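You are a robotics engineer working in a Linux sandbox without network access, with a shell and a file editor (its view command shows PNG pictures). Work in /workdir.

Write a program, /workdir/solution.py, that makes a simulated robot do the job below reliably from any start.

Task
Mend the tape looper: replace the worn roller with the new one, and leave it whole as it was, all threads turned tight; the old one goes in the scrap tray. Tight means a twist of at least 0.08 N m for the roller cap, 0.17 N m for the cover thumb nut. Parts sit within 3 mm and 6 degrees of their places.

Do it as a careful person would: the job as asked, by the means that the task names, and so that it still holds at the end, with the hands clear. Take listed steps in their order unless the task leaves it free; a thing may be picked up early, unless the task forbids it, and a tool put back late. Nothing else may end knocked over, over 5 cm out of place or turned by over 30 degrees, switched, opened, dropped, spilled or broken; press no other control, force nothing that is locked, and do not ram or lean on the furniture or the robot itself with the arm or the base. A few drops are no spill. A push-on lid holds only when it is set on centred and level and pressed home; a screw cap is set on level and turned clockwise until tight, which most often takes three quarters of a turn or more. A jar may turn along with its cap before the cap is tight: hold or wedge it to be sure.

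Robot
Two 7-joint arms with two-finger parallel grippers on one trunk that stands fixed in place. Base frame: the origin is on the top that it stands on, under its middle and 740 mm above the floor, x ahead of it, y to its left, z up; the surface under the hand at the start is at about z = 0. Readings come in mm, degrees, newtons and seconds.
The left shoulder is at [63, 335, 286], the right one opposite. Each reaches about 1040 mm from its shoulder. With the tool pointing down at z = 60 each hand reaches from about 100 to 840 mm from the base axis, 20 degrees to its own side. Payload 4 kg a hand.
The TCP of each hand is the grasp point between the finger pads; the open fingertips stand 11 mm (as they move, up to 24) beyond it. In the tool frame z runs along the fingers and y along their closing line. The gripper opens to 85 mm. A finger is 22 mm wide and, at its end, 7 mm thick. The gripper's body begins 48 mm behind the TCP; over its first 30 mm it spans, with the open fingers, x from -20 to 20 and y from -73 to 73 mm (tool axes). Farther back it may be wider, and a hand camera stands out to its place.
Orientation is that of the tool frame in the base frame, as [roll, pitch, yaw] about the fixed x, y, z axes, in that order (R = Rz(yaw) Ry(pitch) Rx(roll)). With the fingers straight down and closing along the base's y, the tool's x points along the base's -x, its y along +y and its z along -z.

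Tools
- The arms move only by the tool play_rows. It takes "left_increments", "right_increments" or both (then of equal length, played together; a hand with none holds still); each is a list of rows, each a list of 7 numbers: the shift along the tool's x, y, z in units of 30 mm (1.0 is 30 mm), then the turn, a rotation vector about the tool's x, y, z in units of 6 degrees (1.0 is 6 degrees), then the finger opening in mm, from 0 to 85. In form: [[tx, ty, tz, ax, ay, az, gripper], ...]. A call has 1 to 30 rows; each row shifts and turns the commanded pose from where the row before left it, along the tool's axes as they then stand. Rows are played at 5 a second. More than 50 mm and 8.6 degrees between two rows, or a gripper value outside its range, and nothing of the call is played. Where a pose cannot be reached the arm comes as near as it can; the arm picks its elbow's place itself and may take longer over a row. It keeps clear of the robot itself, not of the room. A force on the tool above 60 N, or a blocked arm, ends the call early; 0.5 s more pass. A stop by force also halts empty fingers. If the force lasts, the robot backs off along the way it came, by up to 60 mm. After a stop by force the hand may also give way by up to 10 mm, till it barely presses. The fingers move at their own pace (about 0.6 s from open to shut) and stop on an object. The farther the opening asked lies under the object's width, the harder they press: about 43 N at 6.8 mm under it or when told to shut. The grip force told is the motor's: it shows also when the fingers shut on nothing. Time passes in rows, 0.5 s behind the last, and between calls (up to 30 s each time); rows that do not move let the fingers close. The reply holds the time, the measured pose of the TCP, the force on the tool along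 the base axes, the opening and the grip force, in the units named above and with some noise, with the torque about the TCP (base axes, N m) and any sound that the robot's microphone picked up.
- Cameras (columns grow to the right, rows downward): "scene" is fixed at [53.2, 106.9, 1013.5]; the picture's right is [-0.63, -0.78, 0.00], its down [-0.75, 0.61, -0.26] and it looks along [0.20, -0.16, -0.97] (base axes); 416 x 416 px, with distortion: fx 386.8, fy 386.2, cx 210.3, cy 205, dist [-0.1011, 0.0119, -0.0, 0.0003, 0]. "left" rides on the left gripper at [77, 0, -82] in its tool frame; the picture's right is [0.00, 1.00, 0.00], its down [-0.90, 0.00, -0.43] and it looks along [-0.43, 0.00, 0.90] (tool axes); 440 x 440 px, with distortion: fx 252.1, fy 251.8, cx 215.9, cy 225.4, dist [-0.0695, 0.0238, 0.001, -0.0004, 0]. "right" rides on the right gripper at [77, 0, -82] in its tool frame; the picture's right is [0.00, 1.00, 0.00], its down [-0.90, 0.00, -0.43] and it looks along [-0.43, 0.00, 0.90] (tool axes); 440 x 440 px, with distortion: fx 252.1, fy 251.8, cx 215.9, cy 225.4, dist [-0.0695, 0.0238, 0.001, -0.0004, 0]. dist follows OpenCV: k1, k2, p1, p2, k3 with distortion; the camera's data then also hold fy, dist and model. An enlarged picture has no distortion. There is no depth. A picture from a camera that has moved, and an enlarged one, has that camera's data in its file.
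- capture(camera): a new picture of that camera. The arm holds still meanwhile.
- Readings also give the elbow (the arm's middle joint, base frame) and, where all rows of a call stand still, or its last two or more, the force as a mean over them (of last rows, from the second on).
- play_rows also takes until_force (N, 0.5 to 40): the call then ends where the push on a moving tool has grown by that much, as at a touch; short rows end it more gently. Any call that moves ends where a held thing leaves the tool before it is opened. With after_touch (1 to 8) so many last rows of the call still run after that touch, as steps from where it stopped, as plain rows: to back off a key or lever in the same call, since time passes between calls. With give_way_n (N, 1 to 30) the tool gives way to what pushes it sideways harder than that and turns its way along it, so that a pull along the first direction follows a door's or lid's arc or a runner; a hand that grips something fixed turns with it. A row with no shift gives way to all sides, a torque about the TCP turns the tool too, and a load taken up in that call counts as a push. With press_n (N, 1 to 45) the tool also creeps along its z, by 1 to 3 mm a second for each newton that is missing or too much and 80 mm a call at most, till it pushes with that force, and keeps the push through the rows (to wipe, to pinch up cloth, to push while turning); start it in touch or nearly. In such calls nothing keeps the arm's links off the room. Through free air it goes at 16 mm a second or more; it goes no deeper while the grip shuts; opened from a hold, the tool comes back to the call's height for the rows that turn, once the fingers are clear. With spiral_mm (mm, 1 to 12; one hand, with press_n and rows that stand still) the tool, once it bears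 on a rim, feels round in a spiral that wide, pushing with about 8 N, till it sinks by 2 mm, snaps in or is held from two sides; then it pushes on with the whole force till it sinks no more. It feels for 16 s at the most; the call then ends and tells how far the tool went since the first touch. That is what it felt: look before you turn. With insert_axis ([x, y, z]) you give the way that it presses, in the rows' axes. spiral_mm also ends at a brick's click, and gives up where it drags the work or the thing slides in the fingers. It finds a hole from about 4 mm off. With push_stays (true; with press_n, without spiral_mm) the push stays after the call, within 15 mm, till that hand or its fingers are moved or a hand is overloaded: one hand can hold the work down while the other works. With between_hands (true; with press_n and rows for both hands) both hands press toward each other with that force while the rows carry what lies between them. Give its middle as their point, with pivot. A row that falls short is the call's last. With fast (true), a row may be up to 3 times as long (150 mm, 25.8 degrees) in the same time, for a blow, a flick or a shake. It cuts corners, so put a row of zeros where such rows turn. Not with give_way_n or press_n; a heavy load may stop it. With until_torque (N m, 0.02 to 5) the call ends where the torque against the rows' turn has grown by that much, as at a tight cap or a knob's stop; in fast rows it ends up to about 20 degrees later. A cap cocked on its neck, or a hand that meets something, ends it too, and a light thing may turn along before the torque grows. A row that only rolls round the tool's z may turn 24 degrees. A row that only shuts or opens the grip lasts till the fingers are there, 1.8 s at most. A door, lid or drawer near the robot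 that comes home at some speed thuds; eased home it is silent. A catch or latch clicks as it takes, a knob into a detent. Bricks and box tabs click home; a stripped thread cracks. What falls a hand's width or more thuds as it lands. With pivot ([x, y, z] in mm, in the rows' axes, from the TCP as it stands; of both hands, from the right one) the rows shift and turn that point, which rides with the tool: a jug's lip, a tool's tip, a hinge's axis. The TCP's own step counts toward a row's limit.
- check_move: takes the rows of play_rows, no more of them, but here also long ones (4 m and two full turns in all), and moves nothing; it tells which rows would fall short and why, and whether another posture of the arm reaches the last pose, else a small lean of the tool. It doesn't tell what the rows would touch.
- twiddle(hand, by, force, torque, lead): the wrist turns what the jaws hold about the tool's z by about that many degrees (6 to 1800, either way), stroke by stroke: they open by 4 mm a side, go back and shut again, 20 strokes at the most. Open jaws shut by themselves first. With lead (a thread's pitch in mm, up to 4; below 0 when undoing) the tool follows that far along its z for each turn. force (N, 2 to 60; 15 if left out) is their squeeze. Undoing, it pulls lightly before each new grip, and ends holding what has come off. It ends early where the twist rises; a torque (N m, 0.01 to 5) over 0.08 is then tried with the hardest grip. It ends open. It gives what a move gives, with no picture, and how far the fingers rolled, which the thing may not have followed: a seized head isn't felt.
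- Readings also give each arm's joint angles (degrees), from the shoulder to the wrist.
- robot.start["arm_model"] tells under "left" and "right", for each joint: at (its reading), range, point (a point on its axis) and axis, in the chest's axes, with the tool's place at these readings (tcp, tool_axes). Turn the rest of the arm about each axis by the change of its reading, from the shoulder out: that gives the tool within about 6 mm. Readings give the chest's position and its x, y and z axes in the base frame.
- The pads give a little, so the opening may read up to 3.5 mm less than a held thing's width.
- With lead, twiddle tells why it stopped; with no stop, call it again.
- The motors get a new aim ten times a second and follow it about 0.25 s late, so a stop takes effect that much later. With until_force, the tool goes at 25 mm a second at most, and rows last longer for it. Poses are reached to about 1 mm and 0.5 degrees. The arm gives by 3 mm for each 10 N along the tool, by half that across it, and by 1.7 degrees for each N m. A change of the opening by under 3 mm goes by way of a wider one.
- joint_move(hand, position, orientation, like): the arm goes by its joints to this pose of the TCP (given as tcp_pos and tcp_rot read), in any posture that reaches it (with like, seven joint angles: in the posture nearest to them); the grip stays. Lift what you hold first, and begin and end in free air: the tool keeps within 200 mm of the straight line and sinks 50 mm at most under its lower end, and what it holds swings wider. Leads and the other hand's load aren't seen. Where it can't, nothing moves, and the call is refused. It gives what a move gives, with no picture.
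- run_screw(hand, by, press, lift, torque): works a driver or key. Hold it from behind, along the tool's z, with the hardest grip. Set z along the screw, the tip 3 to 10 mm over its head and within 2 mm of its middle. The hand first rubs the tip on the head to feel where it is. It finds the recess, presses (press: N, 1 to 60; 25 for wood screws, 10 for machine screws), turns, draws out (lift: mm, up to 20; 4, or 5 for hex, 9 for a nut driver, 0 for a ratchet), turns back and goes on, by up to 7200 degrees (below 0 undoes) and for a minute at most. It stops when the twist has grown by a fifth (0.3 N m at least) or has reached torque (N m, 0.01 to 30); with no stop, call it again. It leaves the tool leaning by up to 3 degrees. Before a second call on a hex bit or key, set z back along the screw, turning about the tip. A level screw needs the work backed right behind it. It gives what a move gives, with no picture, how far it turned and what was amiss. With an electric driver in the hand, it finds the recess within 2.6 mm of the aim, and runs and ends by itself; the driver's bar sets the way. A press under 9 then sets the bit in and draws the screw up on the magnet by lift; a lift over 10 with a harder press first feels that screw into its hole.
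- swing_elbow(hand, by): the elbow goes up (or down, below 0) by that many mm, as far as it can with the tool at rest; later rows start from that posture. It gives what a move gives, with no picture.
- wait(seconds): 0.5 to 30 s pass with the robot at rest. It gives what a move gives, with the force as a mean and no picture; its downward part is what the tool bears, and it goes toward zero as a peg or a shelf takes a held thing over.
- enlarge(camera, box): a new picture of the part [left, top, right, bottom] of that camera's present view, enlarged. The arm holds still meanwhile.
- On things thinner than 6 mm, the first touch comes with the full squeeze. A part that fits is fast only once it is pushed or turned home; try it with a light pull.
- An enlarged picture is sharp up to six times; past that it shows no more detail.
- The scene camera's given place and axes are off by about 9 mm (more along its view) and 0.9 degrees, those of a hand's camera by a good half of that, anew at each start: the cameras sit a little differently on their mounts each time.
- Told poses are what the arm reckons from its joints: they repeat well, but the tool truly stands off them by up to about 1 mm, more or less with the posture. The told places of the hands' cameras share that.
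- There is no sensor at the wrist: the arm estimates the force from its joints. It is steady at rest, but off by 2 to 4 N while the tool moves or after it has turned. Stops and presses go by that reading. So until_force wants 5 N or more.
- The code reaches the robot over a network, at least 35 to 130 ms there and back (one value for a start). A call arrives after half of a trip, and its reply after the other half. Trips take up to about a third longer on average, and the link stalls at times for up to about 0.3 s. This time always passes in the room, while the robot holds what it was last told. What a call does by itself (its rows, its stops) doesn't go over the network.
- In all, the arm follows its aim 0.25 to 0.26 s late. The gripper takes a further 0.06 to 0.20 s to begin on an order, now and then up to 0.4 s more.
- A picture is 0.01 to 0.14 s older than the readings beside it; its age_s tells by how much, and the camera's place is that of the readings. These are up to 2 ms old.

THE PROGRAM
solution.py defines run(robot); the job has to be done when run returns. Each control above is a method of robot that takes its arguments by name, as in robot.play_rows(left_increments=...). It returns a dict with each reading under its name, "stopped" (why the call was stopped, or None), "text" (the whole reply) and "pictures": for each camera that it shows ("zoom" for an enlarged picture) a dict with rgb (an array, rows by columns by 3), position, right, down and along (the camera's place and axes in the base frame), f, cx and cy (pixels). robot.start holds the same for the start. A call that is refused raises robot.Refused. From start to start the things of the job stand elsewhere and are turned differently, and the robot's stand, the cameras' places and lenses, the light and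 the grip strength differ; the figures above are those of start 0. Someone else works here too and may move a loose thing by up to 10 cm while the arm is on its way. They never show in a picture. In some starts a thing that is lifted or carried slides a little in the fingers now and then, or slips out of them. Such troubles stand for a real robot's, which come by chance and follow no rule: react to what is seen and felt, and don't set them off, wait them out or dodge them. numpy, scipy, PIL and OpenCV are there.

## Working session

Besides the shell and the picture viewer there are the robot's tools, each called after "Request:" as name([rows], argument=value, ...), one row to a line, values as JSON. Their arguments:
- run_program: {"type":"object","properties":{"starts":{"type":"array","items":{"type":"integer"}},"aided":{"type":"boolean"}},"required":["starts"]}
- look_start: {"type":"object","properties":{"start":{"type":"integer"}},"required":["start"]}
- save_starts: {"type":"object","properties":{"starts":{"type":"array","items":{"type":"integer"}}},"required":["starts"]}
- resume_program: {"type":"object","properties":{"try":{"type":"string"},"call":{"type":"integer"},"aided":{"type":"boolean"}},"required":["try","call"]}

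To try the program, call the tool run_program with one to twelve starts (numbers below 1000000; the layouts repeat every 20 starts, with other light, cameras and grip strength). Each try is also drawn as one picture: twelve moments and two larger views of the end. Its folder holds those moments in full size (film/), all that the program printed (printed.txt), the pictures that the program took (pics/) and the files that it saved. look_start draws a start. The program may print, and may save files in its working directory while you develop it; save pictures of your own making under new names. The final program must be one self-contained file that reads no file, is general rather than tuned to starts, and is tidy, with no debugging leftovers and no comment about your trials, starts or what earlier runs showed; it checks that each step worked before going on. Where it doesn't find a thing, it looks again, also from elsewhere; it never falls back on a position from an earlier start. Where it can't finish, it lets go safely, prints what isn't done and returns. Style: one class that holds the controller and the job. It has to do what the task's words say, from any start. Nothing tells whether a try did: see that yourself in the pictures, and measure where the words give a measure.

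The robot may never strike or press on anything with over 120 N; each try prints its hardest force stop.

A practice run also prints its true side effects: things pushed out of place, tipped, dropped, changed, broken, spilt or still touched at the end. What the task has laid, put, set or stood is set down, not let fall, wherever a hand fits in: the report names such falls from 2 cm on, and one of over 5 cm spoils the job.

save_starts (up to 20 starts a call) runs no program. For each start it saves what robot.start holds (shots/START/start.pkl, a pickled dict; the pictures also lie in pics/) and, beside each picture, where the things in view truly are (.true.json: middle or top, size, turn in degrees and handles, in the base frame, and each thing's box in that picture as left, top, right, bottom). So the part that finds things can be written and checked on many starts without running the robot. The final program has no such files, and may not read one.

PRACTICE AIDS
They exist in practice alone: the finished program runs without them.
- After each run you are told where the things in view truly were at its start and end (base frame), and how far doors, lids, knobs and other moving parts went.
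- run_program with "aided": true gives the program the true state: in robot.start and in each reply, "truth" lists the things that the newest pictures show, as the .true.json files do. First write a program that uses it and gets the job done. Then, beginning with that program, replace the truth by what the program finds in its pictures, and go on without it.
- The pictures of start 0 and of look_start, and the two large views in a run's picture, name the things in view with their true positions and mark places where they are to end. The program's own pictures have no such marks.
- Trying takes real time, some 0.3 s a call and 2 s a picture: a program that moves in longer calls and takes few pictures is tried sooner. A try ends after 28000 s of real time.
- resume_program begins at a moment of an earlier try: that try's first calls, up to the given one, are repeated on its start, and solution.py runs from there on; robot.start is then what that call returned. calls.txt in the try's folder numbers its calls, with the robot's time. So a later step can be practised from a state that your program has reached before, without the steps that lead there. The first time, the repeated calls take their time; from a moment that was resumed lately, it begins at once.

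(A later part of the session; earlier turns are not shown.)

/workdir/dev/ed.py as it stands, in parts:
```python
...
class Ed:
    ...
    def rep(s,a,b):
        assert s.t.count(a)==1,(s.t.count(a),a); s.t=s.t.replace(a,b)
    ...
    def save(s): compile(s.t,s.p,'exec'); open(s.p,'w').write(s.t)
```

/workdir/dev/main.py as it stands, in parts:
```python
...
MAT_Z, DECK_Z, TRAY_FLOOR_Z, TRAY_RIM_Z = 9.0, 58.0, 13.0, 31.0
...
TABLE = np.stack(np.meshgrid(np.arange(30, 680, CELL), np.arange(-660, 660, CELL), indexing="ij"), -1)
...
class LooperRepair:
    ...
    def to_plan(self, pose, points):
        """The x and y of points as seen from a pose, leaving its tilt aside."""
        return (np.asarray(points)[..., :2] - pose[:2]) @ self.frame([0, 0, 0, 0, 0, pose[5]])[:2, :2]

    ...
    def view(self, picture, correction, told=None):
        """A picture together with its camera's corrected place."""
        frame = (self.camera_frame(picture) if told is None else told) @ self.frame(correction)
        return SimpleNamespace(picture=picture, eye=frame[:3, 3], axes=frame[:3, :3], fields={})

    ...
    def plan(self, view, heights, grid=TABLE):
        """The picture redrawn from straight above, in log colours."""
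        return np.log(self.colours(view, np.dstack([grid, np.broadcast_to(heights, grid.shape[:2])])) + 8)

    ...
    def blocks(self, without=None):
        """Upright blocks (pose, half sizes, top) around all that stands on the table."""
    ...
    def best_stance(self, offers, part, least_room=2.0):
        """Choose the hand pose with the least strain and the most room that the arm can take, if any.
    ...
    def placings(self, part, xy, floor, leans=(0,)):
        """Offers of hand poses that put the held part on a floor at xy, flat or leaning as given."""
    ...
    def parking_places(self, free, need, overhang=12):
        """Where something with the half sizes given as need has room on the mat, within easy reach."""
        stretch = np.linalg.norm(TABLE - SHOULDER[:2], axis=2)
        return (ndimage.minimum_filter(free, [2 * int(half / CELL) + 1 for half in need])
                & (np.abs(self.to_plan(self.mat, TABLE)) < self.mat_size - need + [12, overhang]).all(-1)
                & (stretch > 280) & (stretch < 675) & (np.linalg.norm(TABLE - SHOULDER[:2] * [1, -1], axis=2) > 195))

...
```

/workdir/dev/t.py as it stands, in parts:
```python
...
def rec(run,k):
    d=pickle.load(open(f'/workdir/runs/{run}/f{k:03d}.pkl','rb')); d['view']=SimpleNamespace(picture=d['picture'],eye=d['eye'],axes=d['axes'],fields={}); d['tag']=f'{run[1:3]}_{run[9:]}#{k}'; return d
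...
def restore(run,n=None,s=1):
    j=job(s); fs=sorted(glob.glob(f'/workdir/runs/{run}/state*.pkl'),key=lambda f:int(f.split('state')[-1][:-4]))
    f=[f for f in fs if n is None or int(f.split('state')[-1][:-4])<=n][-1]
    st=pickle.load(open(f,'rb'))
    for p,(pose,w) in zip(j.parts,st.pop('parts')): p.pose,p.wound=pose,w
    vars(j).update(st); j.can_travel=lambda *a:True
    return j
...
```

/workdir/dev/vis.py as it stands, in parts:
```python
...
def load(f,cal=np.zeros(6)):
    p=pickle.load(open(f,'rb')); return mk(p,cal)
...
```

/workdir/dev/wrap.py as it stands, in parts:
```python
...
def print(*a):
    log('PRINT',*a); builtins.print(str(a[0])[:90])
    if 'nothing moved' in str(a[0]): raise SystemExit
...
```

```bash
cd /workdir; sed -n 860,1300p dev/main.py
```

```text
                if np.linalg.norm(off[:3]) < 5 and self.frame(pose)[:3, 2] @ self.frame(pose - off)[:3, 2] > 0.996:
                    part.pose, part.dropped = pose, False
                    return hand + off * [1, 1, 1, 0, 0, part is self.cover]
        raise RuntimeError(f"the {part.name} was not found where the hand can get at it")

    def descend(self, hand):
        """Bring the open fingers down around a part."""
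        closing = self.frame(hand)[:3, 1]
        self.settle(hand + 22 * np.r_[[0, 0, 1] - closing[2] * closing, 0, 0, 0])
        for _ in range(2):
            if not self.move(hand, 5.0, until_force=9):
                return self.settle(hand)
        raise RuntimeError("the fingers met something on their way down")

    def fetch(self, part):
        """Take a part in hand from wherever it is, unscrewing it if it sits on its thread."""
        if self.held is part:
            return
        hand = self.approach(part)
        self.fingers(part.width + 10)
        if part.wound > 0 or (part.turns and self.on_post(part)):
            self.unscrew(part)
        else:
            self.descend(hand)
            self.grip(part)
            self.take_hold(part)
        for _ in range(3):
            if not self.move(self.raised(self.aim, hand[2] + 27 - self.aim[2]), 4.0, until_force=10):
                return
        self.release(part)
        raise RuntimeError(f"the {part.name} does not come up")

    def stroke(self, part, way, squeeze, first=False):
        """Grip a threaded part afresh and turn it one stroke on (way 1) or off (way -1)."""
        hand = self.pose(part.pose, part.pose[2] + part.hold, self.easy_yaw(part.pose) + way * STROKE / 2)
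        if first:
            self.descend(hand)
        else:
            self.release(part, 7.0)
            self.aim[2] = self.hand()[2]
            self.move(hand)
        self.grip(part, squeeze)
        turn = STROKE if way < 0 else min(STROKE, 360 * part.turns - 100 - part.wound)
        sink = way * PITCH * (turn if way > 0 else min(turn, part.wound)) / 360
        self.move(hand - [0, 0, sink, 0, 0, way * turn])
        part.wound = max(0.0, part.wound + way * turn)
        part.pose = self.raised(part.pose, -sink)

    def unscrew(self, part):
        """Turn a part off its thread, until a light pull lifts it."""
        seen = part.pose
        self.move_looper(self.looper + (seen - self.seat(part)) * [1, 1, 0, 0, 0, 0])
        part.pose = seen
        strokes = int((part.wound + 60) // STROKE) + 1
        for count in range(strokes + 10):
            self.stroke(part, -1, 4.5 if 0 < count < strokes else 8.0, first=count == 0)
            if count + 1 < strokes:
                continue
            self.grip(part)
            self.take_hold(part)
            low = self.aim
            if not self.move(self.raised(low, 6), 1.5, until_force=7):
                return
            self.held = None
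            self.move(low)
            part.pose = self.raised(part.pose, 0.5 * PITCH * STROKE / 360)
        raise RuntimeError(f"the {part.name} does not come off its thread")

    def quarters(self, part):
        """How many quarter turns on the mat a held part needs before the hand can stand it upright."""
        return int((self.slant(part) + SWING[0]) // 90) % (4 if part.upturned else 2)

    def placings(self, part, xy, floor, leans=(0,)):
        """Offers of hand poses that put the held part on a floor at xy, flat or leaning as given."""
        yaws = [self.mat[5] - 90] if part is self.cover else self.easy_yaw(xy) + np.arange(-120, 121, 15)
        quarters, level = self.quarters(part), SWING[0] - (self.slant(part) + SWING[0]) % 90
        offers = []
        for yaw, lean in product(yaws, leans):
            hand = self.pose((0, 0), 0, yaw, lean + level * (abs(level) > 3))
            middle = self.pose(xy, floor + (part.half, part.width / 2)[quarters % 2], yaw)
            middle[2] += part.width / 2 * abs(np.sin(np.radians(lean)))
            hand[:3] = middle[:3] - self.to_base(hand, part.in_hand[:3, 3])
            swing = [self.hand_at(middle, (0, 8), angle) for angle in np.linspace(*SWING, 6) if quarters]
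            offers.append((abs(lean), hand, *swing))
        return offers

    def set_down(self, part, hand):
        """Lower the held part until it rests, let go, and right it if it does not stand upright."""
        self.travel(self.raised(hand, 16))
        self.lower(hand[2], 2.0)
        if self.aim[2] > hand[2] + 9:
            self.bare_mat &= np.linalg.norm(TABLE - hand[:2], axis=2) > 20
            raise RuntimeError(f"something is in the way of the {part.name}")
        pose, quarters = self.held_pose(part), self.quarters(part)
        part.pose = self.pose(pose, self.ground(pose, part) + part.half, pose[5])
        self.release(part, 9.0)
        for to_go in range(quarters, 0, -1):
            self.quarter_turn(part, on_side=to_go % 2)
        self.move(self.raised(self.aim, 42), 15.0, pause=1)

    def quarter_turn(self, part, on_side):
        """Tip the part that rests between the open fingers from a face onto its side, or from its side onto a face."""
        now, then = (part.width / 2, part.half) if on_side else (part.half, part.width / 2)
        middle, turn = self.pose(part.pose, MAT_Z + now, self.aim[5]), np.radians(SWING[0])
        tip = TIP_HALF_WIDTH * np.array([np.cos(turn), np.sin(turn)]) + 2 - [then, now]
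        hand = self.hand_at(middle, tip, SWING[0])
        self.move(self.raised(self.aim, 6))
        self.glide(self.raised(hand, 6))
        self.settle(hand, 3.0)
        self.grip(part)
        self.move(self.raised(hand, 20), 5.0)
        middle[2] = MAT_Z + then
        hand = self.hand_at(self.compose(middle, self.pose((0, 0), 0, 0, -90)), tip, SWING[0])
        self.glide(self.raised(hand, 14))
        self.lower(hand[2], 2.0)
        self.release(part, 9.0)

    def parking_places(self, free, need, overhang=12):
        """Where something with the half sizes given as need has room on the mat, within easy reach."""
        stretch = np.linalg.norm(TABLE - SHOULDER[:2], axis=2)
        return (ndimage.minimum_filter(free, [2 * int(half / CELL) + 1 for half in need])
                & (np.abs(self.to_plan(self.mat, TABLE)) < self.mat_size - need + [12, overhang]).all(-1)
                & (stretch > 280) & (stretch < 675) & (np.linalg.norm(TABLE - SHOULDER[:2] * [1, -1], axis=2) > 195))

    def park(self, part):
        """Stand the held part on a free piece of the mat, leaving room for the cover if that is still to come."""
        self.rise()
        beside_mat = (np.abs(self.to_plan(self.mat, TABLE)) > self.mat_size - 9).any(-1)
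        free = self.bare_mat | beside_mat
        for pose, size, top in self.blocks(part):
            free &= (np.abs(self.to_plan(pose, TABLE)) > np.add(size, 22 if top > 50 else 6)).any(-1)
        seen_free = free & (self.blue(self.look("scene")) | beside_mat)
        cost = np.linalg.norm(TABLE - self.aim[:2], axis=2)
        cost += 4 * np.maximum(np.abs(np.linalg.norm(TABLE - SHOULDER[:2], axis=2) - 490) - 160, 0)
        needs = [((45, 110), 12), ((38, 102), 40)] if part is self.cover else [((42, 42), 0), ((30, 30), 12)]
        if part is not self.cover and self.on_post(self.cover):
            for_cover = self.parking_places(free, (45, 110))
            spoilt = cv2.boxFilter(1.0 * for_cover, -1, (int(262 / CELL), int(132 / CELL)), normalize=False)
            cost += 500 * (spoilt > 0.85 * for_cover.sum())
        for (need, overhang), area in product(needs, (seen_free, free)):
            places = self.parking_places(area, need, overhang)
            for count in range(10):
                if not places.any():
                    break
                xy = TABLE[places][cost[places].argmin()]
                hand = self.best_stance(self.placings(part, xy, MAT_Z), part, 10.0)
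                if hand is not None:
                    return self.set_down(part, hand)
                places &= np.linalg.norm(TABLE - xy, axis=2) > 30 + 5 * count
        raise RuntimeError(f"there is no room to put the {part.name} down")

    def fetch_square(self, part):
        """Get a part square in the hand, standing it on the mat for a new grip where needed."""
        for _ in range(4):
            self.fetch(part)
            if abs(self.slant(part)) < 25:
                self.sight_held(part)
                if self.sits_well(part):
                    return
            self.park(part)
        raise RuntimeError(f"the {part.name} does not sit square in the fingers")

    def slide_on(self, part, top):
        """Lower the held part over the post(s) at the pose top, down to its seat or its thread."""
        entry = self.raised(top, part.half)
        depth = entry[2] - part.seat - PITCH * part.turns
        for attempt in range(3):
            self.move(self.hand_for(part, self.raised(entry, 14)), 20.0, pause=1)
            self.sight_held(part)
            if not self.sits_well(part):
                raise RuntimeError(f"the {part.name} has shifted in the fingers")
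            hand = self.hand_for(part, entry)
            self.settle(self.raised(hand, 2.5))
            touched = self.lower(hand[2] - depth, 1.2, 5.5)
            if attempt and part is not self.cover and self.hand()[2] > hand[2] - depth + 1.8:
                self.play(self.rows([self.aim] * 5), press_n=6, spiral_mm=3)
                self.aim = self.hand()
            if touched and abs(self.hand()[2] - (hand[2] - depth)) < 1.8:
                part.pose = self.raised(entry, -depth)
                return
            self.move(self.raised(self.aim, hand[2] + 5 - self.aim[2]), 4.0)
        raise RuntimeError(f"the {part.name} does not slide on")

    def hand_for(self, part, pose):
        """The hand pose that holds the part upright at a pose; only the cover's yaw matters."""
        yaw = self.aim[5]
        if part is self.cover:
            yaw = self.wrap(pose[5] - self.pose_of(part.in_hand)[5] + 90, 180.0) - 90
        slant = self.slant(part)
        hand = self.pose((0, 0), 0, yaw, -slant if abs(slant) > (0.6 if part is self.cover else 1.5) else 0)
        foot = part.in_hand @ [0, 0, -part.half, 1]
        hand[:3] = pose[:3] - [0, 0, part.half] - self.to_base(hand, foot[:3])
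        return hand

    def screw_on(self, part):
        """Start the held part on its thread, run it down with a light grip and tighten it."""
        start = self.frame(self.raised(self.aim, -1.0))
        axis = self.pose(self.to_base(self.aim, part.in_hand[:3, 3]), 0.0)
        from_axis = np.linalg.inv(self.frame(axis)) @ start
        poses = [self.pose_of(self.frame(axis - [0, 0, PITCH * turn / 360, 0, 0, turn]) @ from_axis, self.aim[5] - turn)
                 for turn in np.linspace(0, STROKE, 29)]
        self.grip(part, 5.0)
        rows, self.aim = self.rows([self.aim, *poses]), poses[-1]
        self.held, part.wound = None, STROKE
        self.play(rows)
        part.pose = self.raised(part.pose, -PITCH * STROKE / 360)
        self.release(part, 10.0)
        self.settle(self.pose(part.pose, part.pose[2] + part.hold, self.easy_yaw(part.pose)))
        while part.wound < 360 * part.turns - 130:
            self.stroke(part, 1, 4.0)
        self.tighten(part)

    def tighten(self, part):
        """Turn a part until its torque has been felt twice, each time with a fresh grip."""
        felt = 0
        for _ in range(6):
            self.release(part, 8.0)
            self.settle(self.pose(part.pose, part.seat + part.hold, self.easy_yaw(part.pose) + 60))
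            self.state = self.robot.twiddle(hand="right", by=540, force=15, torque=part.torque, lead=PITCH)
            self.aim, self.opening = self.hand(), self.state["right_opening"]
            felt += "torque asked for" in (self.state["stopped"] or "")
            if felt == 2:
                part.wound = 360.0 * part.turns
                return
        raise RuntimeError(f"the {part.name} does not get tight")

    def check_seated(self, part):
        """Rise from a fitted part and see that it is level and down on its seat."""
        self.move(self.raised(self.aim, 70 if part is self.cover else 42), 12.0, pause=1)
        seat = self.seat(part)
        for turn in (0, 60, -60):
            if turn:
                self.travel(self.pose(seat, self.aim[2], self.easy_yaw(seat) + turn))
            view = self.look() if part is self.cover else self.look(at=seat, radius=part.width / 2 + 14)
            part.pose, score = self.find(view, part.shape, self.variants(seat, (0, 3, 6)), 4, 0.5, [2, 2, 3, 2, 2, 1])
            off = part.pose - seat
            if score > 0.4 and abs(off[2]) < 1.8 and np.hypot(*off[:2]) < 2.5 and self.tilt(off) < 4:
                return
        raise RuntimeError(f"the {part.name} is not down on its seat")

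    # ------------------------------------------------------------------ the job

    def survey(self):
        """With both arms aside, find the mat, the looper and the tray, and calibrate the cameras."""
        self.retreat("left")
        self.retreat()
        view = self.look("scene")
        self.find_mat(view)
        self.find_looper(view, WHOLE)
        as_seen = self.frame(self.looper)
        self.looper[2] = 0.0
        self.calibrate()
        told = self.camera_frame(view.picture)
        truly = self.frame(self.looper) @ np.linalg.inv(as_seen) @ told @ self.frame(self.corrections["scene"])
        self.corrections["scene"] = self.pose_of(np.linalg.inv(told) @ truly)
        view = self.view(view.picture, self.corrections["scene"])
        self.find_mat(view)
        self.find_tray(view)
        for part in (*self.nuts, self.cover, self.cap, self.worn):
            part.pose = self.seat(part)

    def take_off(self, part):
        self.fetch(part)
        self.park(part)

    def in_tray(self, part):
        return self.tray is not None and np.abs(self.to_plan(self.tray, part.pose)).max() < 36 and part.pose[2] < 33

    def scrap(self, part):
        """Stand a part in the scrap tray."""
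        self.fetch_square(part)
        for attempt in range(4):
            if attempt % 2 or self.tray is None:
                self.travel(self.pose(self.to_base(self.mat, [40, -300, 0]), TRAVEL_Z, -120))
                self.find_tray(self.look("scene"))
            if self.tray is not None:
                self.travel(self.raised(self.overview(self.tray), 200 - OVERVIEW_Z))
                if self.find_tray(self.look()):
                    break
        else:
            raise RuntimeError("the scrap tray was not found")
        leans = (0, -7, 7, -14, 14, -22, 22, -32, 32)
        hand = self.best_stance(self.placings(part, self.tray, TRAY_FLOOR_Z, leans), part)
        if hand is None:
            raise RuntimeError("the hand cannot get into the scrap tray")
        self.set_down(part, hand)
        part.pose, score = self.examine(part, part.pose, 12)
        if score < FAIR_MATCH or not self.in_tray(part):
            raise RuntimeError(f"the {part.name} is not seen in the tray")

    def keep_scrapped(self, part):
        """See that a scrapped part is still in the tray, and put it back if it is not."""
        self.retreat()
        if not self.held and self.find_tray(self.look("scene")):
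            pose, score = self.examine(part, self.pose(self.tray, TRAY_FLOOR_Z + part.half), 28, "scene")
            if score > FAIR_MATCH:
                part.pose = pose
                return
        self.scrap(part)

    def fit(self, part):
        """Put a round part on its post, and screw it tight if it has a thread."""
        self.fetch_square(part)
        turn = STROKE / 2 if part.turns else 0.0
        top = self.sight_post(part.post, part.post_shape, turn)
        self.travel(self.pose(top, self.aim[2], self.easy_yaw(top) + turn))
        self.slide_on(part, top)
        if part.turns:
            self.screw_on(part)
        self.release(part)
        self.check_seated(part)

    def fit_cover(self, part):
        if self.held:
            self.park(part)
        self.place_looper(*(self.sight_post(nut.post, STUD) for nut in self.nuts))
        self.fetch_square(part)
        top = self.pose(self.looper, STUD_TOP_Z, self.looper[5])
        self.travel(self.hand_for(part, self.raised(top, 28)))
        self.slide_on(part, top)
        self.release(part, 20.0)
        self.check_seated(part)

    def back_off(self):
        """After a setback, free the empty fingers and rise clear of the work."""
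        if not self.held:
            self.fingers(min(85.0, self.state["right_opening"] + 6))
        self.aim = self.hand()
        self.rise()

    def rise(self):
        if self.twisted():
            self.retreat()
        else:
            self.glide(self.route(self.aim)[0])

    def carry_out(self, step, *parts):
        """Do a step, trying anew after setbacks; tell whether it was done."""
        for attempt in range(10):
            try:
                if attempt:
                    self.back_off()
                step(*parts)
                return True
            except (RuntimeError, self.robot.Refused) as setback:
                print(f"Setback: {setback}.")
        return False

    def withdraw(self):
        """Put down whatever is held and take the hand clear."""
        self.back_off()
        if self.held:
            self.park(self.held)
        self.retreat()

    def run(self):
        steps = [("find the looper", self.survey), ("find the new roller", self.approach, self.new)]
        steps += [(f"take off the {part.name}", self.take_off, part) for part in (*self.nuts, self.cover, self.cap)]
        steps += [("put the worn roller in the scrap tray", self.scrap, self.worn),
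                  ("fit the new roller", self.fit, self.new), ("screw the roller cap tight", self.fit, self.cap),
                  ("put the cover back", self.fit_cover, self.cover)]
        steps += [(f"screw the {nut.name} tight", self.fit, nut) for nut in self.nuts]
        steps += [("see that the worn roller is still in the tray", self.keep_scrapped, self.worn)]
        while steps and self.carry_out(*steps[0][1:]):
            steps.pop(0)
        if not self.carry_out(self.withdraw):
            steps.append(("take the hand clear",))
        print(f"Not done: {'; '.join(step[0] for step in steps)}." if steps else "The tape looper is mended.")


def run(robot):
    LooperRepair(robot).run()
```

```bash
cd /workdir; cat dev/wrap.py; echo -------; cat dev/drop.py; echo ------; cat dev/t_park.py; echo -----; cat dev/t.py; cat dev/ed.py; cat dev/lg.sh; ls
```

```text
# ---------------- development wrapper ----------------
import builtins, time, pickle, sys, traceback
np.set_printoptions(suppress=True, precision=2, linewidth=200)
def log(*a):
    with open('log.txt','a') as f: builtins.print(*a,file=f)
def print(*a):
    log('PRINT',*a); builtins.print(str(a[0])[:90])
    if 'nothing moved' in str(a[0]): raise SystemExit
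NAMES={id(v):k for k,v in list(globals().items()) if isinstance(v,list)}
class Spy:
    def __init__(s,r): s.r=r; s.start=r.start; s.Refused=r.Refused; s.n=0; s.t0=time.time(); s.truth=None
    def __getattr__(s,name):
        def f(**k):
            o=getattr(s.r,name)(**k); s.n+=1
            who='/'.join(fr.name for fr in traceback.extract_stack()[:-1] if fr.name in vars(LooperRepair) and fr.name not in('run','carry_out','play'))
            if name in('capture','enlarge'):
                s.truth=o.get('truth')
                for p in o['pictures'].values(): p['n']=s.n
            elif name=='check_move':
                if 'fall short' in o['text']: log(s.n,'CHECK',who,o['text'][:200])
            else:
                kk=' '.join(f'{a}={b}' for a,b in k.items() if 'increments' not in a and a!='hand')
                extra=[l[:150] for l in o['text'].split('\n') if not l.startswith(('left_','right_','chest','time','stopped','left joints','right joints'))]
                if name=='twiddle' or 'tighten/release' in who: extra.append([(t['name'][-3:],t['yaw']) for t in o.get('truth') or [] if t['name'][-3:] in('nut','cap')])
                old=s.job.state; s.job.state=o; h=s.job.hand(); s.job.state=old
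                log(s.n,'CALL',who,kk,'t',o['time'],'w%.0f'%(time.time()-s.t0),h.round(1),'F',o['right_force'],'Tz',o['right_wrist_torque'][2],'g',o['right_opening'],o['right_grip_force'],'J',[round(a) for a in o['right_joint angles']],(o['stopped'] or '').replace('the force on the tool changed by as much as was asked','FORCE').split('; the commanded')[0][:200],*extra)
            return o
        return f
class Dev(LooperRepair):
    def find(s,view,shape,guesses,span,step,slack):
        t=time.process_time(); pose,score=super().find(view,shape,guesses,span,step,slack)
        who=sys._getframe(1).f_code.co_name; n=view.picture.get('n'); s.k=getattr(s,'k',0)+1
        tr=[t for t in (s.robot.truth or []) if 'centre' in t and np.hypot(*(np.array(t['centre'][:2])-pose[:2]))<12]
        log(n,'FIND',s.k,who,NAMES.get(id(shape)),len(guesses),'guess',guesses[0][:3].round(1),'->',pose,'score %.2f'%score,'cpu %.1f'%(time.process_time()-t),[(t['name'][-6:],t['centre'],t['tilt']) for t in tr] or '')
        pickle.dump(dict(picture=view.picture,eye=view.eye,axes=view.axes,who=who,shape=NAMES.get(id(shape)),args=(guesses,span,step,slack),pose=pose,score=score,hand=s.hand(),truth=s.robot.truth),open(f'f{s.k:03d}.pkl','wb'))
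        return pose,score
    def sight_held(s,part):
        b=s.pose_of(part.in_hand); super().sight_held(part); log(s.robot.n,'HELD',part.name,b,'->',s.pose_of(part.in_hand))
    def examine(s,part,guess,span,camera='right'):
        r=super().examine(part,guess,span,camera); log(s.robot.n,'EXAM',part.name,camera,r[0],'%.2f'%r[1]); return r
    def spots(s,view,part):
        r=super().spots(view,part); log(s.robot.n,'SPOTS',*[p[:3].round() for p in r]); return r
    def tighten(s,part):
        super().tighten(part)
    def find_tray(s,view):
        ok=super().find_tray(view); log(s.robot.n,'TRAY',ok,s.tray); return ok
    def carry_out(s,step,*parts):
        log(s.robot.n,'STEP',step.__name__,*[p.name for p in parts],'t',s.state['time'],'looper',s.looper)
        st={k:getattr(s,k) for k in('aim','opening','corrections','mount','looper','tray','mat','mat_size','bare_mat','lenses')}
        st['parts']=[(p.pose,p.wound) for p in s.parts]; pickle.dump(st,open(f'state{s.robot.n}.pkl','wb'))
        if step.__name__==STOP_AT: raise SystemExit
        ok=super().carry_out(step,*parts)
        if step.__name__=='survey': log('CAL',s.corrections,'mat',s.mat,s.mat_size)
        return ok
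STOP_AT=None
def run(robot):
    spy=Spy(robot); job=spy.job=Dev(spy)
    try: job.run()
    except SystemExit: pass
    except Exception: log(traceback.format_exc()); raise
-------

# ---------------- development: let parts fall, or lay them wrongly, to exercise the recovery ----------------
class Dropper(Spy):
    def __getattr__(s,name):
        f=Spy.__getattr__(s,name)
        if name!='play_rows': return f
        def g(**k):
            part=s.job.held; st=[fr.name for fr in traceback.extract_stack()]
            if part and 'right_increments' in k and 'travel' in st and s.drops.count(part.name)<MAXDROP:
                rows=[list(r) for r in k['right_increments']]
                if s.rng.random()<RATE*len(rows):
                    i=int(s.rng.integers(len(rows))); rows=rows[:min(i+4,22)]+[[0]*7 for _ in range(8)]
                    for r in rows[i:i+4]: r[6]=part.width+16
                    s.drops.append(part.name); log(s.n+1,'DROP',part.name); k['right_increments']=rows
            return f(**k)
        return g
class Messy(Dev):
    mess=0
    def quarters(s,part): return s.mess or super().quarters(part)
    def placings(s,part,xy,floor,leans=(0,)):
        m=s.mess; s.mess=2*(m>0); r=super().placings(part,xy,floor,leans); s.mess=m; return r
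    def quarter_turn(s,part,on_side): super().quarter_turn(part,(on_side+s.mess)%2)
    def upset(s,part,n):
        s.fetch_square(part); s.mess=n
        try: s.park(part)
        finally: s.mess=0
    def right(s,part): s.fetch_square(part); s.park(part)
def run(robot):
    key=round(robot.start['left_tcp_pos'][0]+robot.start['left_tcp_pos'][1])
    messy=any(abs(key-m)<1.5 for m in MESSY)
    spy=(Spy if messy else Dropper)(robot); s=spy.job=Messy(spy); spy.drops=[]; spy.rng=np.random.default_rng(key+SEED)
    try:
        if not messy: return s.run()
        s.clear_view(); s.carry_out(s.survey)
        def test(part,ns):
            for n in ns:
                def upset(part): s.upset(part,n)
                s.carry_out(upset,part); s.carry_out(s.right,part)
        test(s.new,(1,)); test(s.nuts[0],(2,1,3))
        for p in (s.nuts[1],s.cover): s.carry_out(s.take_off,p)
        test(s.cap,(1,3,2))
    except SystemExit: pass
    except Exception: log(traceback.format_exc()); raise
------
from t import *
rng=np.random.default_rng(0)
for run in sys.argv[1:]:
  for trial in range(2):
    j=restore(run,70); j.blue=lambda v:np.ones(TABLE.shape[:2],bool); j.look=lambda *a:None; j.rise=lambda:None; out=[]
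    if trial: j.new.pose[:2]=[j.mat[0]+70,j.mat[1]-250]
    def set_down(part,hand):
        part.pose=j.pose(j.to_base(hand,part.in_hand[:3,3]),9+part.half); out.append('%s(%d,%d)%d'%(part.name[:5],*part.pose[:2],hand[5]))
    j.set_down=set_down
    for part,sl in ((j.nuts[0],0),(j.nuts[1],0),(j.cover,0),(j.cap,0),(j.new,20),(j.cap,179),(j.new,90)):
        j.aim=j.pose(part.pose,168,-90); j.held=part; part.in_hand=j.frame([0,0,-part.hold,0,sl,90*(part is j.cover)]); t=time.process_time()
        try: j.park(part)
        except RuntimeError as e: out.append('FAIL '+part.name)
        if time.process_time()-t>2: out.append('cpu%d'%(time.process_time()-t))
    print(run[4:],j.looper[:2].round(),*out)
-----
import sys,pickle,json,time,glob; sys.path.insert(0,'/workdir/dev')
from main import *
import main
np.set_printoptions(suppress=True, precision=2, linewidth=200)
def job(s=1):
    return LooperRepair(SimpleNamespace(start=pickle.load(open(f'/workdir/shots/{s}/start.pkl','rb'))))
def overlay(j,v,shape,pose,label='',k=2,crop=None):
    im=cv2.resize(v.picture['rgb'],None,fx=k,fy=k,interpolation=cv2.INTER_CUBIC).copy()
    _,px,_=j.draw(v,shape,pose)
    for u in px: cv2.circle(im,tuple(int(x) for x in np.round(((u+.5)*k-.5)*16)),24,(0,255,0),-1,cv2.LINE_AA,4)
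    if crop:
        c=(px.max(0)+px.min(0))/2*k; h=min(int(max(np.ptp(px,axis=0))*k*crop/2),len(im)//2); c=np.clip(c,h,len(im)-h).astype(int); im=cv2.resize(im[c[1]-h:c[1]+h,c[0]-h:c[0]+h],im.shape[:2],interpolation=cv2.INTER_CUBIC)
    cv2.putText(im,label,(5,18*k),0,0.55*k,(255,0,255),k)
    return im
def mont(ims,cols,size,out='/tmp/m.png'):
    ims=[cv2.resize(i,(size,size),interpolation=cv2.INTER_AREA) for i in ims]
    while len(ims)%cols: ims.append(0*ims[0])
    cv2.imwrite(out,np.vstack([np.hstack(ims[i:i+cols]) for i in range(0,len(ims),cols)])[...,::-1])
def rec(run,k):
    d=pickle.load(open(f'/workdir/runs/{run}/f{k:03d}.pkl','rb')); d['view']=SimpleNamespace(picture=d['picture'],eye=d['eye'],axes=d['axes'],fields={}); d['tag']=f'{run[1:3]}_{run[9:]}#{k}'; return d
def recs(pat,**want):
    for f in sorted(glob.glob(f'/workdir/runs/{pat}/f*.pkl')):
        d=rec(f.split('/')[-2],int(f[-7:-4]))
        if all(d[k]==v for k,v in want.items()): yield d
def show(ds,cols=4,size=400,crop=1.5):
    j=job(); mont([overlay(j,d['view'],getattr(main,d['shape']),d['pose'],d['tag']+' %.2f'%d['score'],crop=crop) for d in ds],cols,size)
def restore(run,n=None,s=1):
    j=job(s); fs=sorted(glob.glob(f'/workdir/runs/{run}/state*.pkl'),key=lambda f:int(f.split('state')[-1][:-4]))
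    f=[f for f in fs if n is None or int(f.split('state')[-1][:-4])<=n][-1]
    st=pickle.load(open(f,'rb'))
    for p,(pose,w) in zip(j.parts,st.pop('parts')): p.pose,p.wound=pose,w
    vars(j).update(st); j.can_travel=lambda *a:True
    return j
def pics(run):
    fs=sorted(glob.glob(f'/workdir/runs/{run}/pics/*.png'),key=lambda f:int(f.split('/')[-1].split('_')[0]))[3:]
    ns=[int(l.split()[0]) for l in open(f'/workdir/runs/{run}/calls.txt') if 'capture' in l or 'enlarge' in l]
    return dict(zip(ns,fs))
def pic(run,n):
    f=pics(run)[n]; p=json.load(open(f[:-4]+'.json')); p['rgb']=cv2.imread(f)[...,::-1].copy(); p['file']=f; return p
def tags(ts,cols=8,size=220):
    ims=[]
    for t in ts.split():
        a,k=t.split('#'); r,s=a.split('_'); im=rec(f'0{r}_start{s}',int(k))['picture']['rgb'].copy(); cv2.putText(im,t,(4,26),0,1,(255,0,255),2); ims.append(im)
    mont(ims,cols,size)
import re
P='/workdir/dev/main.py'
class Ed:
    def __init__(s,p=P): s.p=p; s.t=open(p).read()
    def rep(s,a,b):
        assert s.t.count(a)==1,(s.t.count(a),a); s.t=s.t.replace(a,b)
    def method(s,name,text):
        m=re.search(r'(    @staticmethod\n)?    def %s\(.*?\n\n(?=    def |    @|    # --|\ndef )'%name,s.t,re.S); assert m,name
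        s.t=s.t[:m.start()]+(text.strip('\n')+'\n\n' if text else '')+s.t[m.end():]
    def save(s): compile(s.t,s.p,'exec'); open(s.p,'w').write(s.t)
#!/bin/bash
# lg.sh run from to
awk -v a=$2 -v b=$3 '{n=($1+0>0)?$1+0:n} n>=a && n<=b' /workdir/runs/$1/log.txt | sed -E 's/guess \[[^]]*\] //; s/ +/ /g; s/\[ /[/g; s/ w[0-9]+//; s/ cpu [0-9.]+//; s/, /,/g; s/CALL //' | if [ -z "$J" ]; then sed -E 's/ J \[[^]]*\]//'; else cat; fi | cut -c1-${W:-230}
dev
pics
runs
shots
solution.py
start0
```

```bash
cd /workdir; python3 dev/t_park.py 012_start{2,4,8,18} 011_start10 009_start3 2>&1 | tail -20; ls runs | tr '\n' ' '
```

```text
start2 [270. -27.] right(369,-210)-127 left (270,171)-82 cover(432,-276)-90 rolle(264,231)-79 FAIL new roller rolle(351,-327)-73 new r(363,-396)-255
start2 [270. -27.] right(369,-210)-127 left (225,171)-77 cover(288,237)-90 rolle(429,-210)-131 FAIL new roller rolle(429,-336)-90 new r(441,-270)-95
start4 [220. -26.] right(390,-210)-114 left (183,171)-73 cover(246,237)-90 rolle(387,-270)-123 FAIL new roller rolle(387,-270)-93 new r(393,-330)-89
start4 [220. -26.] right(183,171)-73 left (393,-333)-119 cover(246,237)-90 rolle(408,-45)-4 FAIL new roller FAIL roller cap cpu3 new r(378,-228)-101
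Traceback (most recent call last):
  File "/workdir/dev/t_park.py", line 11, in <module>
    j.aim=j.pose(part.pose,168,-90); j.held=part; part.in_hand=j.frame([0,0,-part.hold,0,sl,90*(part is j.cover)]); t=time.process_time()
          ~~~~~~^^^^^^^^^^^^^^^^^^^
  File "/workdir/dev/main.py", line 115, in pose
    return np.array([xy[0], xy[1], z, -lean * np.sin(turn), lean * np.cos(turn), yaw])
                     ~~^^^
TypeError: 'NoneType' object is not subscriptable
002_start1 003_start1 004_start1 004_start3 004_start8 005_start1 006_start1 007_start1 008_start0 008_start1 008_start3 008_start8 009_start0 009_start1 009_start3 009_start8 010_start1 011_start1 011_start10 011_start11 011_start12 011_start15 011_start16 011_start17 011_start18 011_start2 011_start7 011_start8 011_start9 012_start0 012_start1 012_start12 012_start15 012_start16 012_start17 012_start18 012_start2 012_start4 012_start7 012_start8 012_start9 
```

```bash
cd /workdir; cat > /tmp/e.py <<'EOF'
import sys; sys.path.insert(0,'dev')
from ed import *
e=Ed()
e.rep('''    def placings(self, part, xy, floor, leans=(0,)):
        """Offers of hand poses that put the held part on a floor at xy, flat or leaning as given."""''',
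'''    def placings(self, part, xy, floor):
        """Offers of hand poses that put the held part on a floor at xy, flat or else edge first."""''')
e.rep("for yaw, lean in product(yaws, leans):","for yaw, lean in product(yaws, (0, -7, 7, -14, 14, -22, 22, -32, 32)):")
e.rep("offers.append((abs(lean), hand, *swing))","offers.append((2 * abs(lean), hand, *swing))")
e.rep('''        leans = (0, -7, 7, -14, 14, -22, 22, -32, 32)
        hand = self.best_stance(self.placings(part, self.tray, TRAY_FLOOR_Z, leans), part)''','''        hand = self.best_stance(self.placings(part, self.tray, TRAY_FLOOR_Z), part)''')
e.save()
EOF
grep -n "leans" dev/main.py | head; ls runs/012_start8/state* runs/012_start18/state* | tr '\n' ' '
```

```text
113:        """A pose that leans about its own y axis."""
683:            for shape, leans in product(shapes, ((0, 14, 28, 42), (90,))):
684:                lies = [self.pose(level, level[2] + 5, yaw, lean) for lean in leans for yaw in range(0, 360, 15)]
843:        """The hand pose that leans in a pose's frame, with the fingertips at the x and z given as tip."""
932:    def placings(self, part, xy, floor, leans=(0,)):
937:        for yaw, lean in product(yaws, leans):
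1141:        leans = (0, -7, 7, -14, 14, -22, 22, -32, 32)
1142:        hand = self.best_stance(self.placings(part, self.tray, TRAY_FLOOR_Z, leans), part)
runs/012_start18/state0.pkl runs/012_start18/state117.pkl runs/012_start18/state22.pkl runs/012_start18/state36.pkl runs/012_start18/state366.pkl runs/012_start18/state4.pkl runs/012_start8/state0.pkl runs/012_start8/state139.pkl runs/012_start8/state202.pkl runs/012_start8/state22.pkl runs/012_start8/state222.pkl runs/012_start8/state262.pkl runs/012_start8/state289.pkl runs/012_start8/state352.pkl runs/012_start8/state4.pkl runs/012_start8/state408.pkl runs/012_start8/state440.pkl runs/012_start8/state513.pkl runs/012_start8/state75.pkl runs/012_start8/state847.pkl 
```

```bash
cd /workdir; cat > /tmp/e.py <<'EOF'
import sys; sys.path.insert(0,'dev')
from ed import *
e=Ed()
e.rep('''    def placings(self, part, xy, floor, leans=(0,)):
        """Offers of hand poses that put the held part on a floor at xy, flat or leaning as given."""''',
'''    def placings(self, part, xy, floor, most_lean=0):
        """Offers of hand poses that put the held part on a floor at xy, flat or else edge first."""''')
e.rep('''% 90
        offers = []
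        for yaw, lean in product(yaws, leans):''','''% 90
        leans = [lean for lean in range(-32, 33, 8) if abs(lean) <= max(most_lean, min(abs(level), 24))]
        offers = []
        for yaw, lean in product(yaws, leans):''')
e.rep("offers.append((abs(lean), hand, *swing))","offers.append((1.2 * abs(lean), hand, *swing))")
e.rep('''        leans = (0, -7, 7, -14, 14, -22, 22, -32, 32)
        hand = self.best_stance(self.placings(part, self.tray, TRAY_FLOOR_Z, leans), part)''','''        hand = self.best_stance(self.placings(part, self.tray, TRAY_FLOOR_Z, 32), part)''')
e.save()
EOF
python3 /tmp/e.py; sed -i 's/j=restore(run,70);/j=restore(run,80);/' dev/t_park.py; python3 dev/t_park.py 012_start{2,4,8,12,17,18,7,9,15,16} 011_start10 009_start3 2>&1 | tail -30
```

```text
start2 [270. -27.] right(369,-210)-127 left (270,171)-82 cover(432,-276)-90 rolle(264,231)-79 new r(351,-270)-137 rolle(351,-333)-74 new r(363,-381)-255
start2 [270. -27.] right(369,-210)-127 left (225,171)-77 cover(288,237)-90 rolle(429,-210)-131 new r(411,-273)-124 rolle(429,-336)-90 new r(441,-276)-96
start4 [220. -26.] right(390,-210)-114 left (183,171)-73 cover(246,237)-90 rolle(387,-270)-123 new r(393,-330)-89 rolle(387,-270)-93 new r(393,-330)-89
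start4 [220. -26.] right(183,171)-73 left (393,-333)-119 cover(246,237)-90 rolle(408,-45)-4 new r(384,-258)-106 FAIL roller cap cpu3 new r(390,-381)-255 cpu2
start8 [271. -77.] right(387,-261)-137 left (270,120)-84 cover(450,-327)-90 rolle(471,-96)0 new r(213,180)-76 FAIL roller cap cpu6 FAIL new roller cpu2
start8 [271. -77.] right(471,-123)-2 left (297,120)-87 cover(234,186)-90 rolle(471,54)-1 new r(411,-318)-117 FAIL roller cap cpu5 new r(408,-348)-105
start12 [220. -27.] right(369,-210)-127 left (186,171)-73 cover(249,237)-90 rolle(420,-12)-2 new r(387,-270)-108 rolle(363,-366)-255 new r(387,-270)-93
start12 [220. -27.] right(420,-105)2 left (186,171)-73 cover(249,237)-90 rolle(420,-12)-2 new r(384,-258)-106 rolle(378,-366)-255 new r(381,-228)-101
start17 [220. -25.] right(345,-210)-126 left (222,171)-77 cover(399,-270)-90 rolle(228,231)-76 new r(408,-102)-10 FAIL roller cap FAIL new roller cpu3
start17 [220. -25.] right(369,-210)-127 left (183,171)-73 cover(246,237)-90 rolle(393,-336)-120 new r(387,-270)-93 rolle(393,-336)-255 new r(387,-270)-93
start18 [221. -26.] right(420,-105)2 left (222,171)-77 cover(390,-276)-90 rolle(420,-12)-2 new r(420,117)-23 FAIL roller cap cpu3 FAIL new roller cpu3
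start18 [221. -26.] right(420,-105)2 left (186,171)-73 cover(249,237)-90 rolle(420,-12)-2 new r(384,-258)-106 rolle(381,-369)-255 new r(381,-228)-101
start7 [219. -27.] right(351,-210)-126 left (219,171)-77 cover(405,-282)-90 rolle(228,231)-76 new r(420,132)-22 FAIL roller cap cpu3 FAIL new roller cpu5
start7 [219. -27.] right(183,171)-73 left (393,-333)-119 cover(246,237)-90 rolle(408,-45)-4 new r(384,-258)-106 FAIL roller cap cpu7 new r(390,-381)-255 cpu5
start9 [220. -26.] right(420,-105)2 left (219,171)-77 cover(390,-276)-90 rolle(420,-12)-2 new r(420,117)-23 FAIL roller cap cpu4 FAIL new roller cpu3
start9 [220. -26.] right(420,-105)2 left (186,171)-73 cover(249,237)-90 rolle(420,-12)-2 new r(387,-270)-108 rolle(369,-366)-255 new r(387,-270)-93
start15 [270. -77.] right(387,-261)-137 left (285,120)-86 cover(222,186)-90 rolle(447,-261)-109 new r(393,-327)-133 rolle(426,-390)-255 new r(366,-393)-255
start15 [270. -77.] right(390,-384)-150 left (297,120)-87 cover(234,186)-90 rolle(345,-261)-225 new r(408,-321)-117 rolle(450,-420)-240 new r(330,-420)-270
start16 [270. -77.] right(387,-261)-137 left (270,120)-84 cover(450,-327)-90 rolle(267,180)-81 new r(234,240)-76 rolle(369,-420)-255 FAIL new roller
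start16 [270. -77.] right(390,-384)-150 left (297,120)-87 cover(234,186)-90 rolle(348,-261)-225 new r(411,-321)-117 rolle(450,-384)-255 new r(330,-420)-270
start10 [220.  24.] right(339,-159)-132 left (222,222)-75 cover(402,-225)-90 rolle(252,282)-77 new r(321,-219)-125 FAIL roller cap cpu2 new r(333,-240)-55
start10 [220.  24.] right(342,-159)-117 left (222,222)-75 FAIL cover rolle(402,-159)-92 new r(372,-219)-114 rolle(402,-282)-246 new r(342,-270)-91
start3 [220.  73.] right(306,-111)-137 left (249,270)-77 cover(369,-177)-89 rolle(420,54)2 new r(246,-111)-204 FAIL roller cap cpu4 FAIL new roller cpu3
start3 [220.  73.] right(297,-111)-106 left (249,270)-77 FAIL cover rolle(420,54)2 new r(345,-171)-119 rolle(354,-234)-100 new r(321,-174)-43
```

```bash
cd /workdir; cat > /tmp/a.py <<'EOF'
import sys; sys.path.insert(0,'/workdir/dev')
from t import *
ims=[]
for run in ['011_start10','009_start3','012_start8','012_start17']:
    j=restore(run,80); print(run,j.mat,j.mat_size,j.new.pose[:2],j.tray[:2])
    beside=(np.abs(j.to_plan(j.mat,TABLE))>j.mat_size-9).any(-1); free=j.bare_mat|beside
    for pose,size,top in j.blocks(j.cover): free&=(np.abs(j.to_plan(pose,TABLE))>np.add(size,22 if top>50 else 6)).any(-1)
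    im=np.zeros(TABLE.shape[:2]+(3,),np.uint8); im[free]=90; im[free&j.bare_mat]=(60,90,200)
    im[j.parking_places(free,(42,42),0)]=(60,200,60); im[j.parking_places(free,(38,102),40)]=(250,150,50); im[j.parking_places(free,(45,110))]=(250,250,50)
    ims.append(im[::-1,::-1])
cv2.imwrite('/tmp/m.png',np.vstack([np.hstack(ims[:2]),np.hstack(ims[2:])])[...,::-1])
EOF
python3 /tmp/a.py; python3 - <<'EOF'
import json,glob
for s in range(20):
    T={}
    for f in glob.glob(f'/workdir/shots/{s}/pics/*.true.json'):
        d=json.load(open(f)); d=d if isinstance(d,list) else d.get('things',d)
        for t in d: T[t['name']]=t
    print(s,*[(k[-12:],[round(x) for x in (v.get('centre') or v.get('top'))[:2]]) for k,v in T.items() if 'new' in k or k.endswith('looper')])
EOF
```

```text
011_start10 [289.5  28.5   0.   -0.    0.    0. ] [160.5 394.5] [ 273.45 -129.74] [351.75 296.25]
009_start3 [291.72  77.9    0.    -0.     0.     0.26] [161.5  393.61] [ 140.68 -147.92] [352.5  345.75]
012_start8 [342. -69.   0.  -0.   0.   0.] [162. 393.] [ 170.7  -158.04] [403.5 198. ]
012_start17 [289.5 -22.5   0.   -0.    0.    0. ] [160.5 394.5] [ 263.64 -209.6 ] [351.75 248.25]
0 ('new roller', [243, -247]) ('tape looper', [310, 30])
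1 ('new roller', [320, -253]) ('tape looper', [310, 30])
2 ('new roller', [194, -261]) ('tape looper', [310, -20])
3 ('new roller', [139, -146]) ('tape looper', [260, 80])
4 ('new roller', [327, -201]) ('tape looper', [260, -20])
5 ('new roller', [299, -225]) ('tape looper', [260, -20])
6 ('new roller', [289, -159]) ('tape looper', [310, 80])
7 ('new roller', [189, -242]) ('tape looper', [260, -20])
8 ('new roller', [170, -157]) ('tape looper', [310, -70])
9 ('new roller', [246, -297]) ('tape looper', [260, -20])
10 ('new roller', [274, -130]) ('tape looper', [260, 30])
11 ('new roller', [182, -155]) ('tape looper', [310, 30])
12 ('new roller', [281, -227]) ('tape looper', [260, -20])
13 ('new roller', [286, -261]) ('tape looper', [260, -20])
14 ('new roller', [325, -204]) ('tape looper', [260, -20])
15 ('new roller', [221, -327]) ('tape looper', [310, -70])
16 ('new roller', [181, -91]) ('tape looper', [310, -70])
17 ('new roller', [263, -211]) ('tape looper', [260, -20])
18 ('new roller', [148, -244]) ('tape looper', [260, -20])
19 ('new roller', [262, -230]) ('tape looper', [260, -20])
```

View /tmp/m.png

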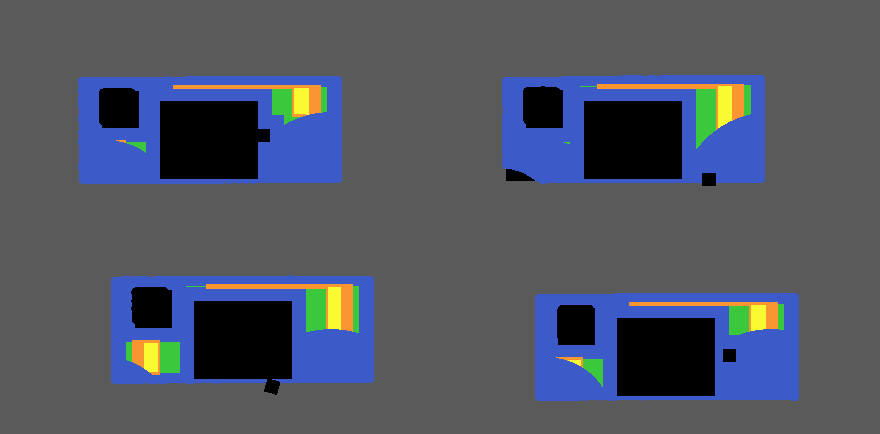

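```bash
cd /workdir; cat > /tmp/a.py <<'EOF'
import sys; sys.path.insert(0,'/workdir/dev')
from t import *
ims=[]
for run in ['011_start10','009_start3','012_start8','012_start17','012_start0','012_start1','012_start2','012_start4','012_start7','012_start9','012_start15','012_start16']:
    j=restore(run,80); d=rec(run,1); v=j.view(d['picture'],j.corrections['scene'])
    im=np.nan_to_num(np.exp(j.plan(v,0.0))-8).clip(0,255).astype(np.uint8)
    ims.append(im[::-1,::-1])
cv2.imwrite('/tmp/m.png',np.vstack([np.hstack(ims[i:i+3]) for i in range(0,12,3)])[...,::-1])
EOF
python3 /tmp/a.py
```

```text
(no output)
```

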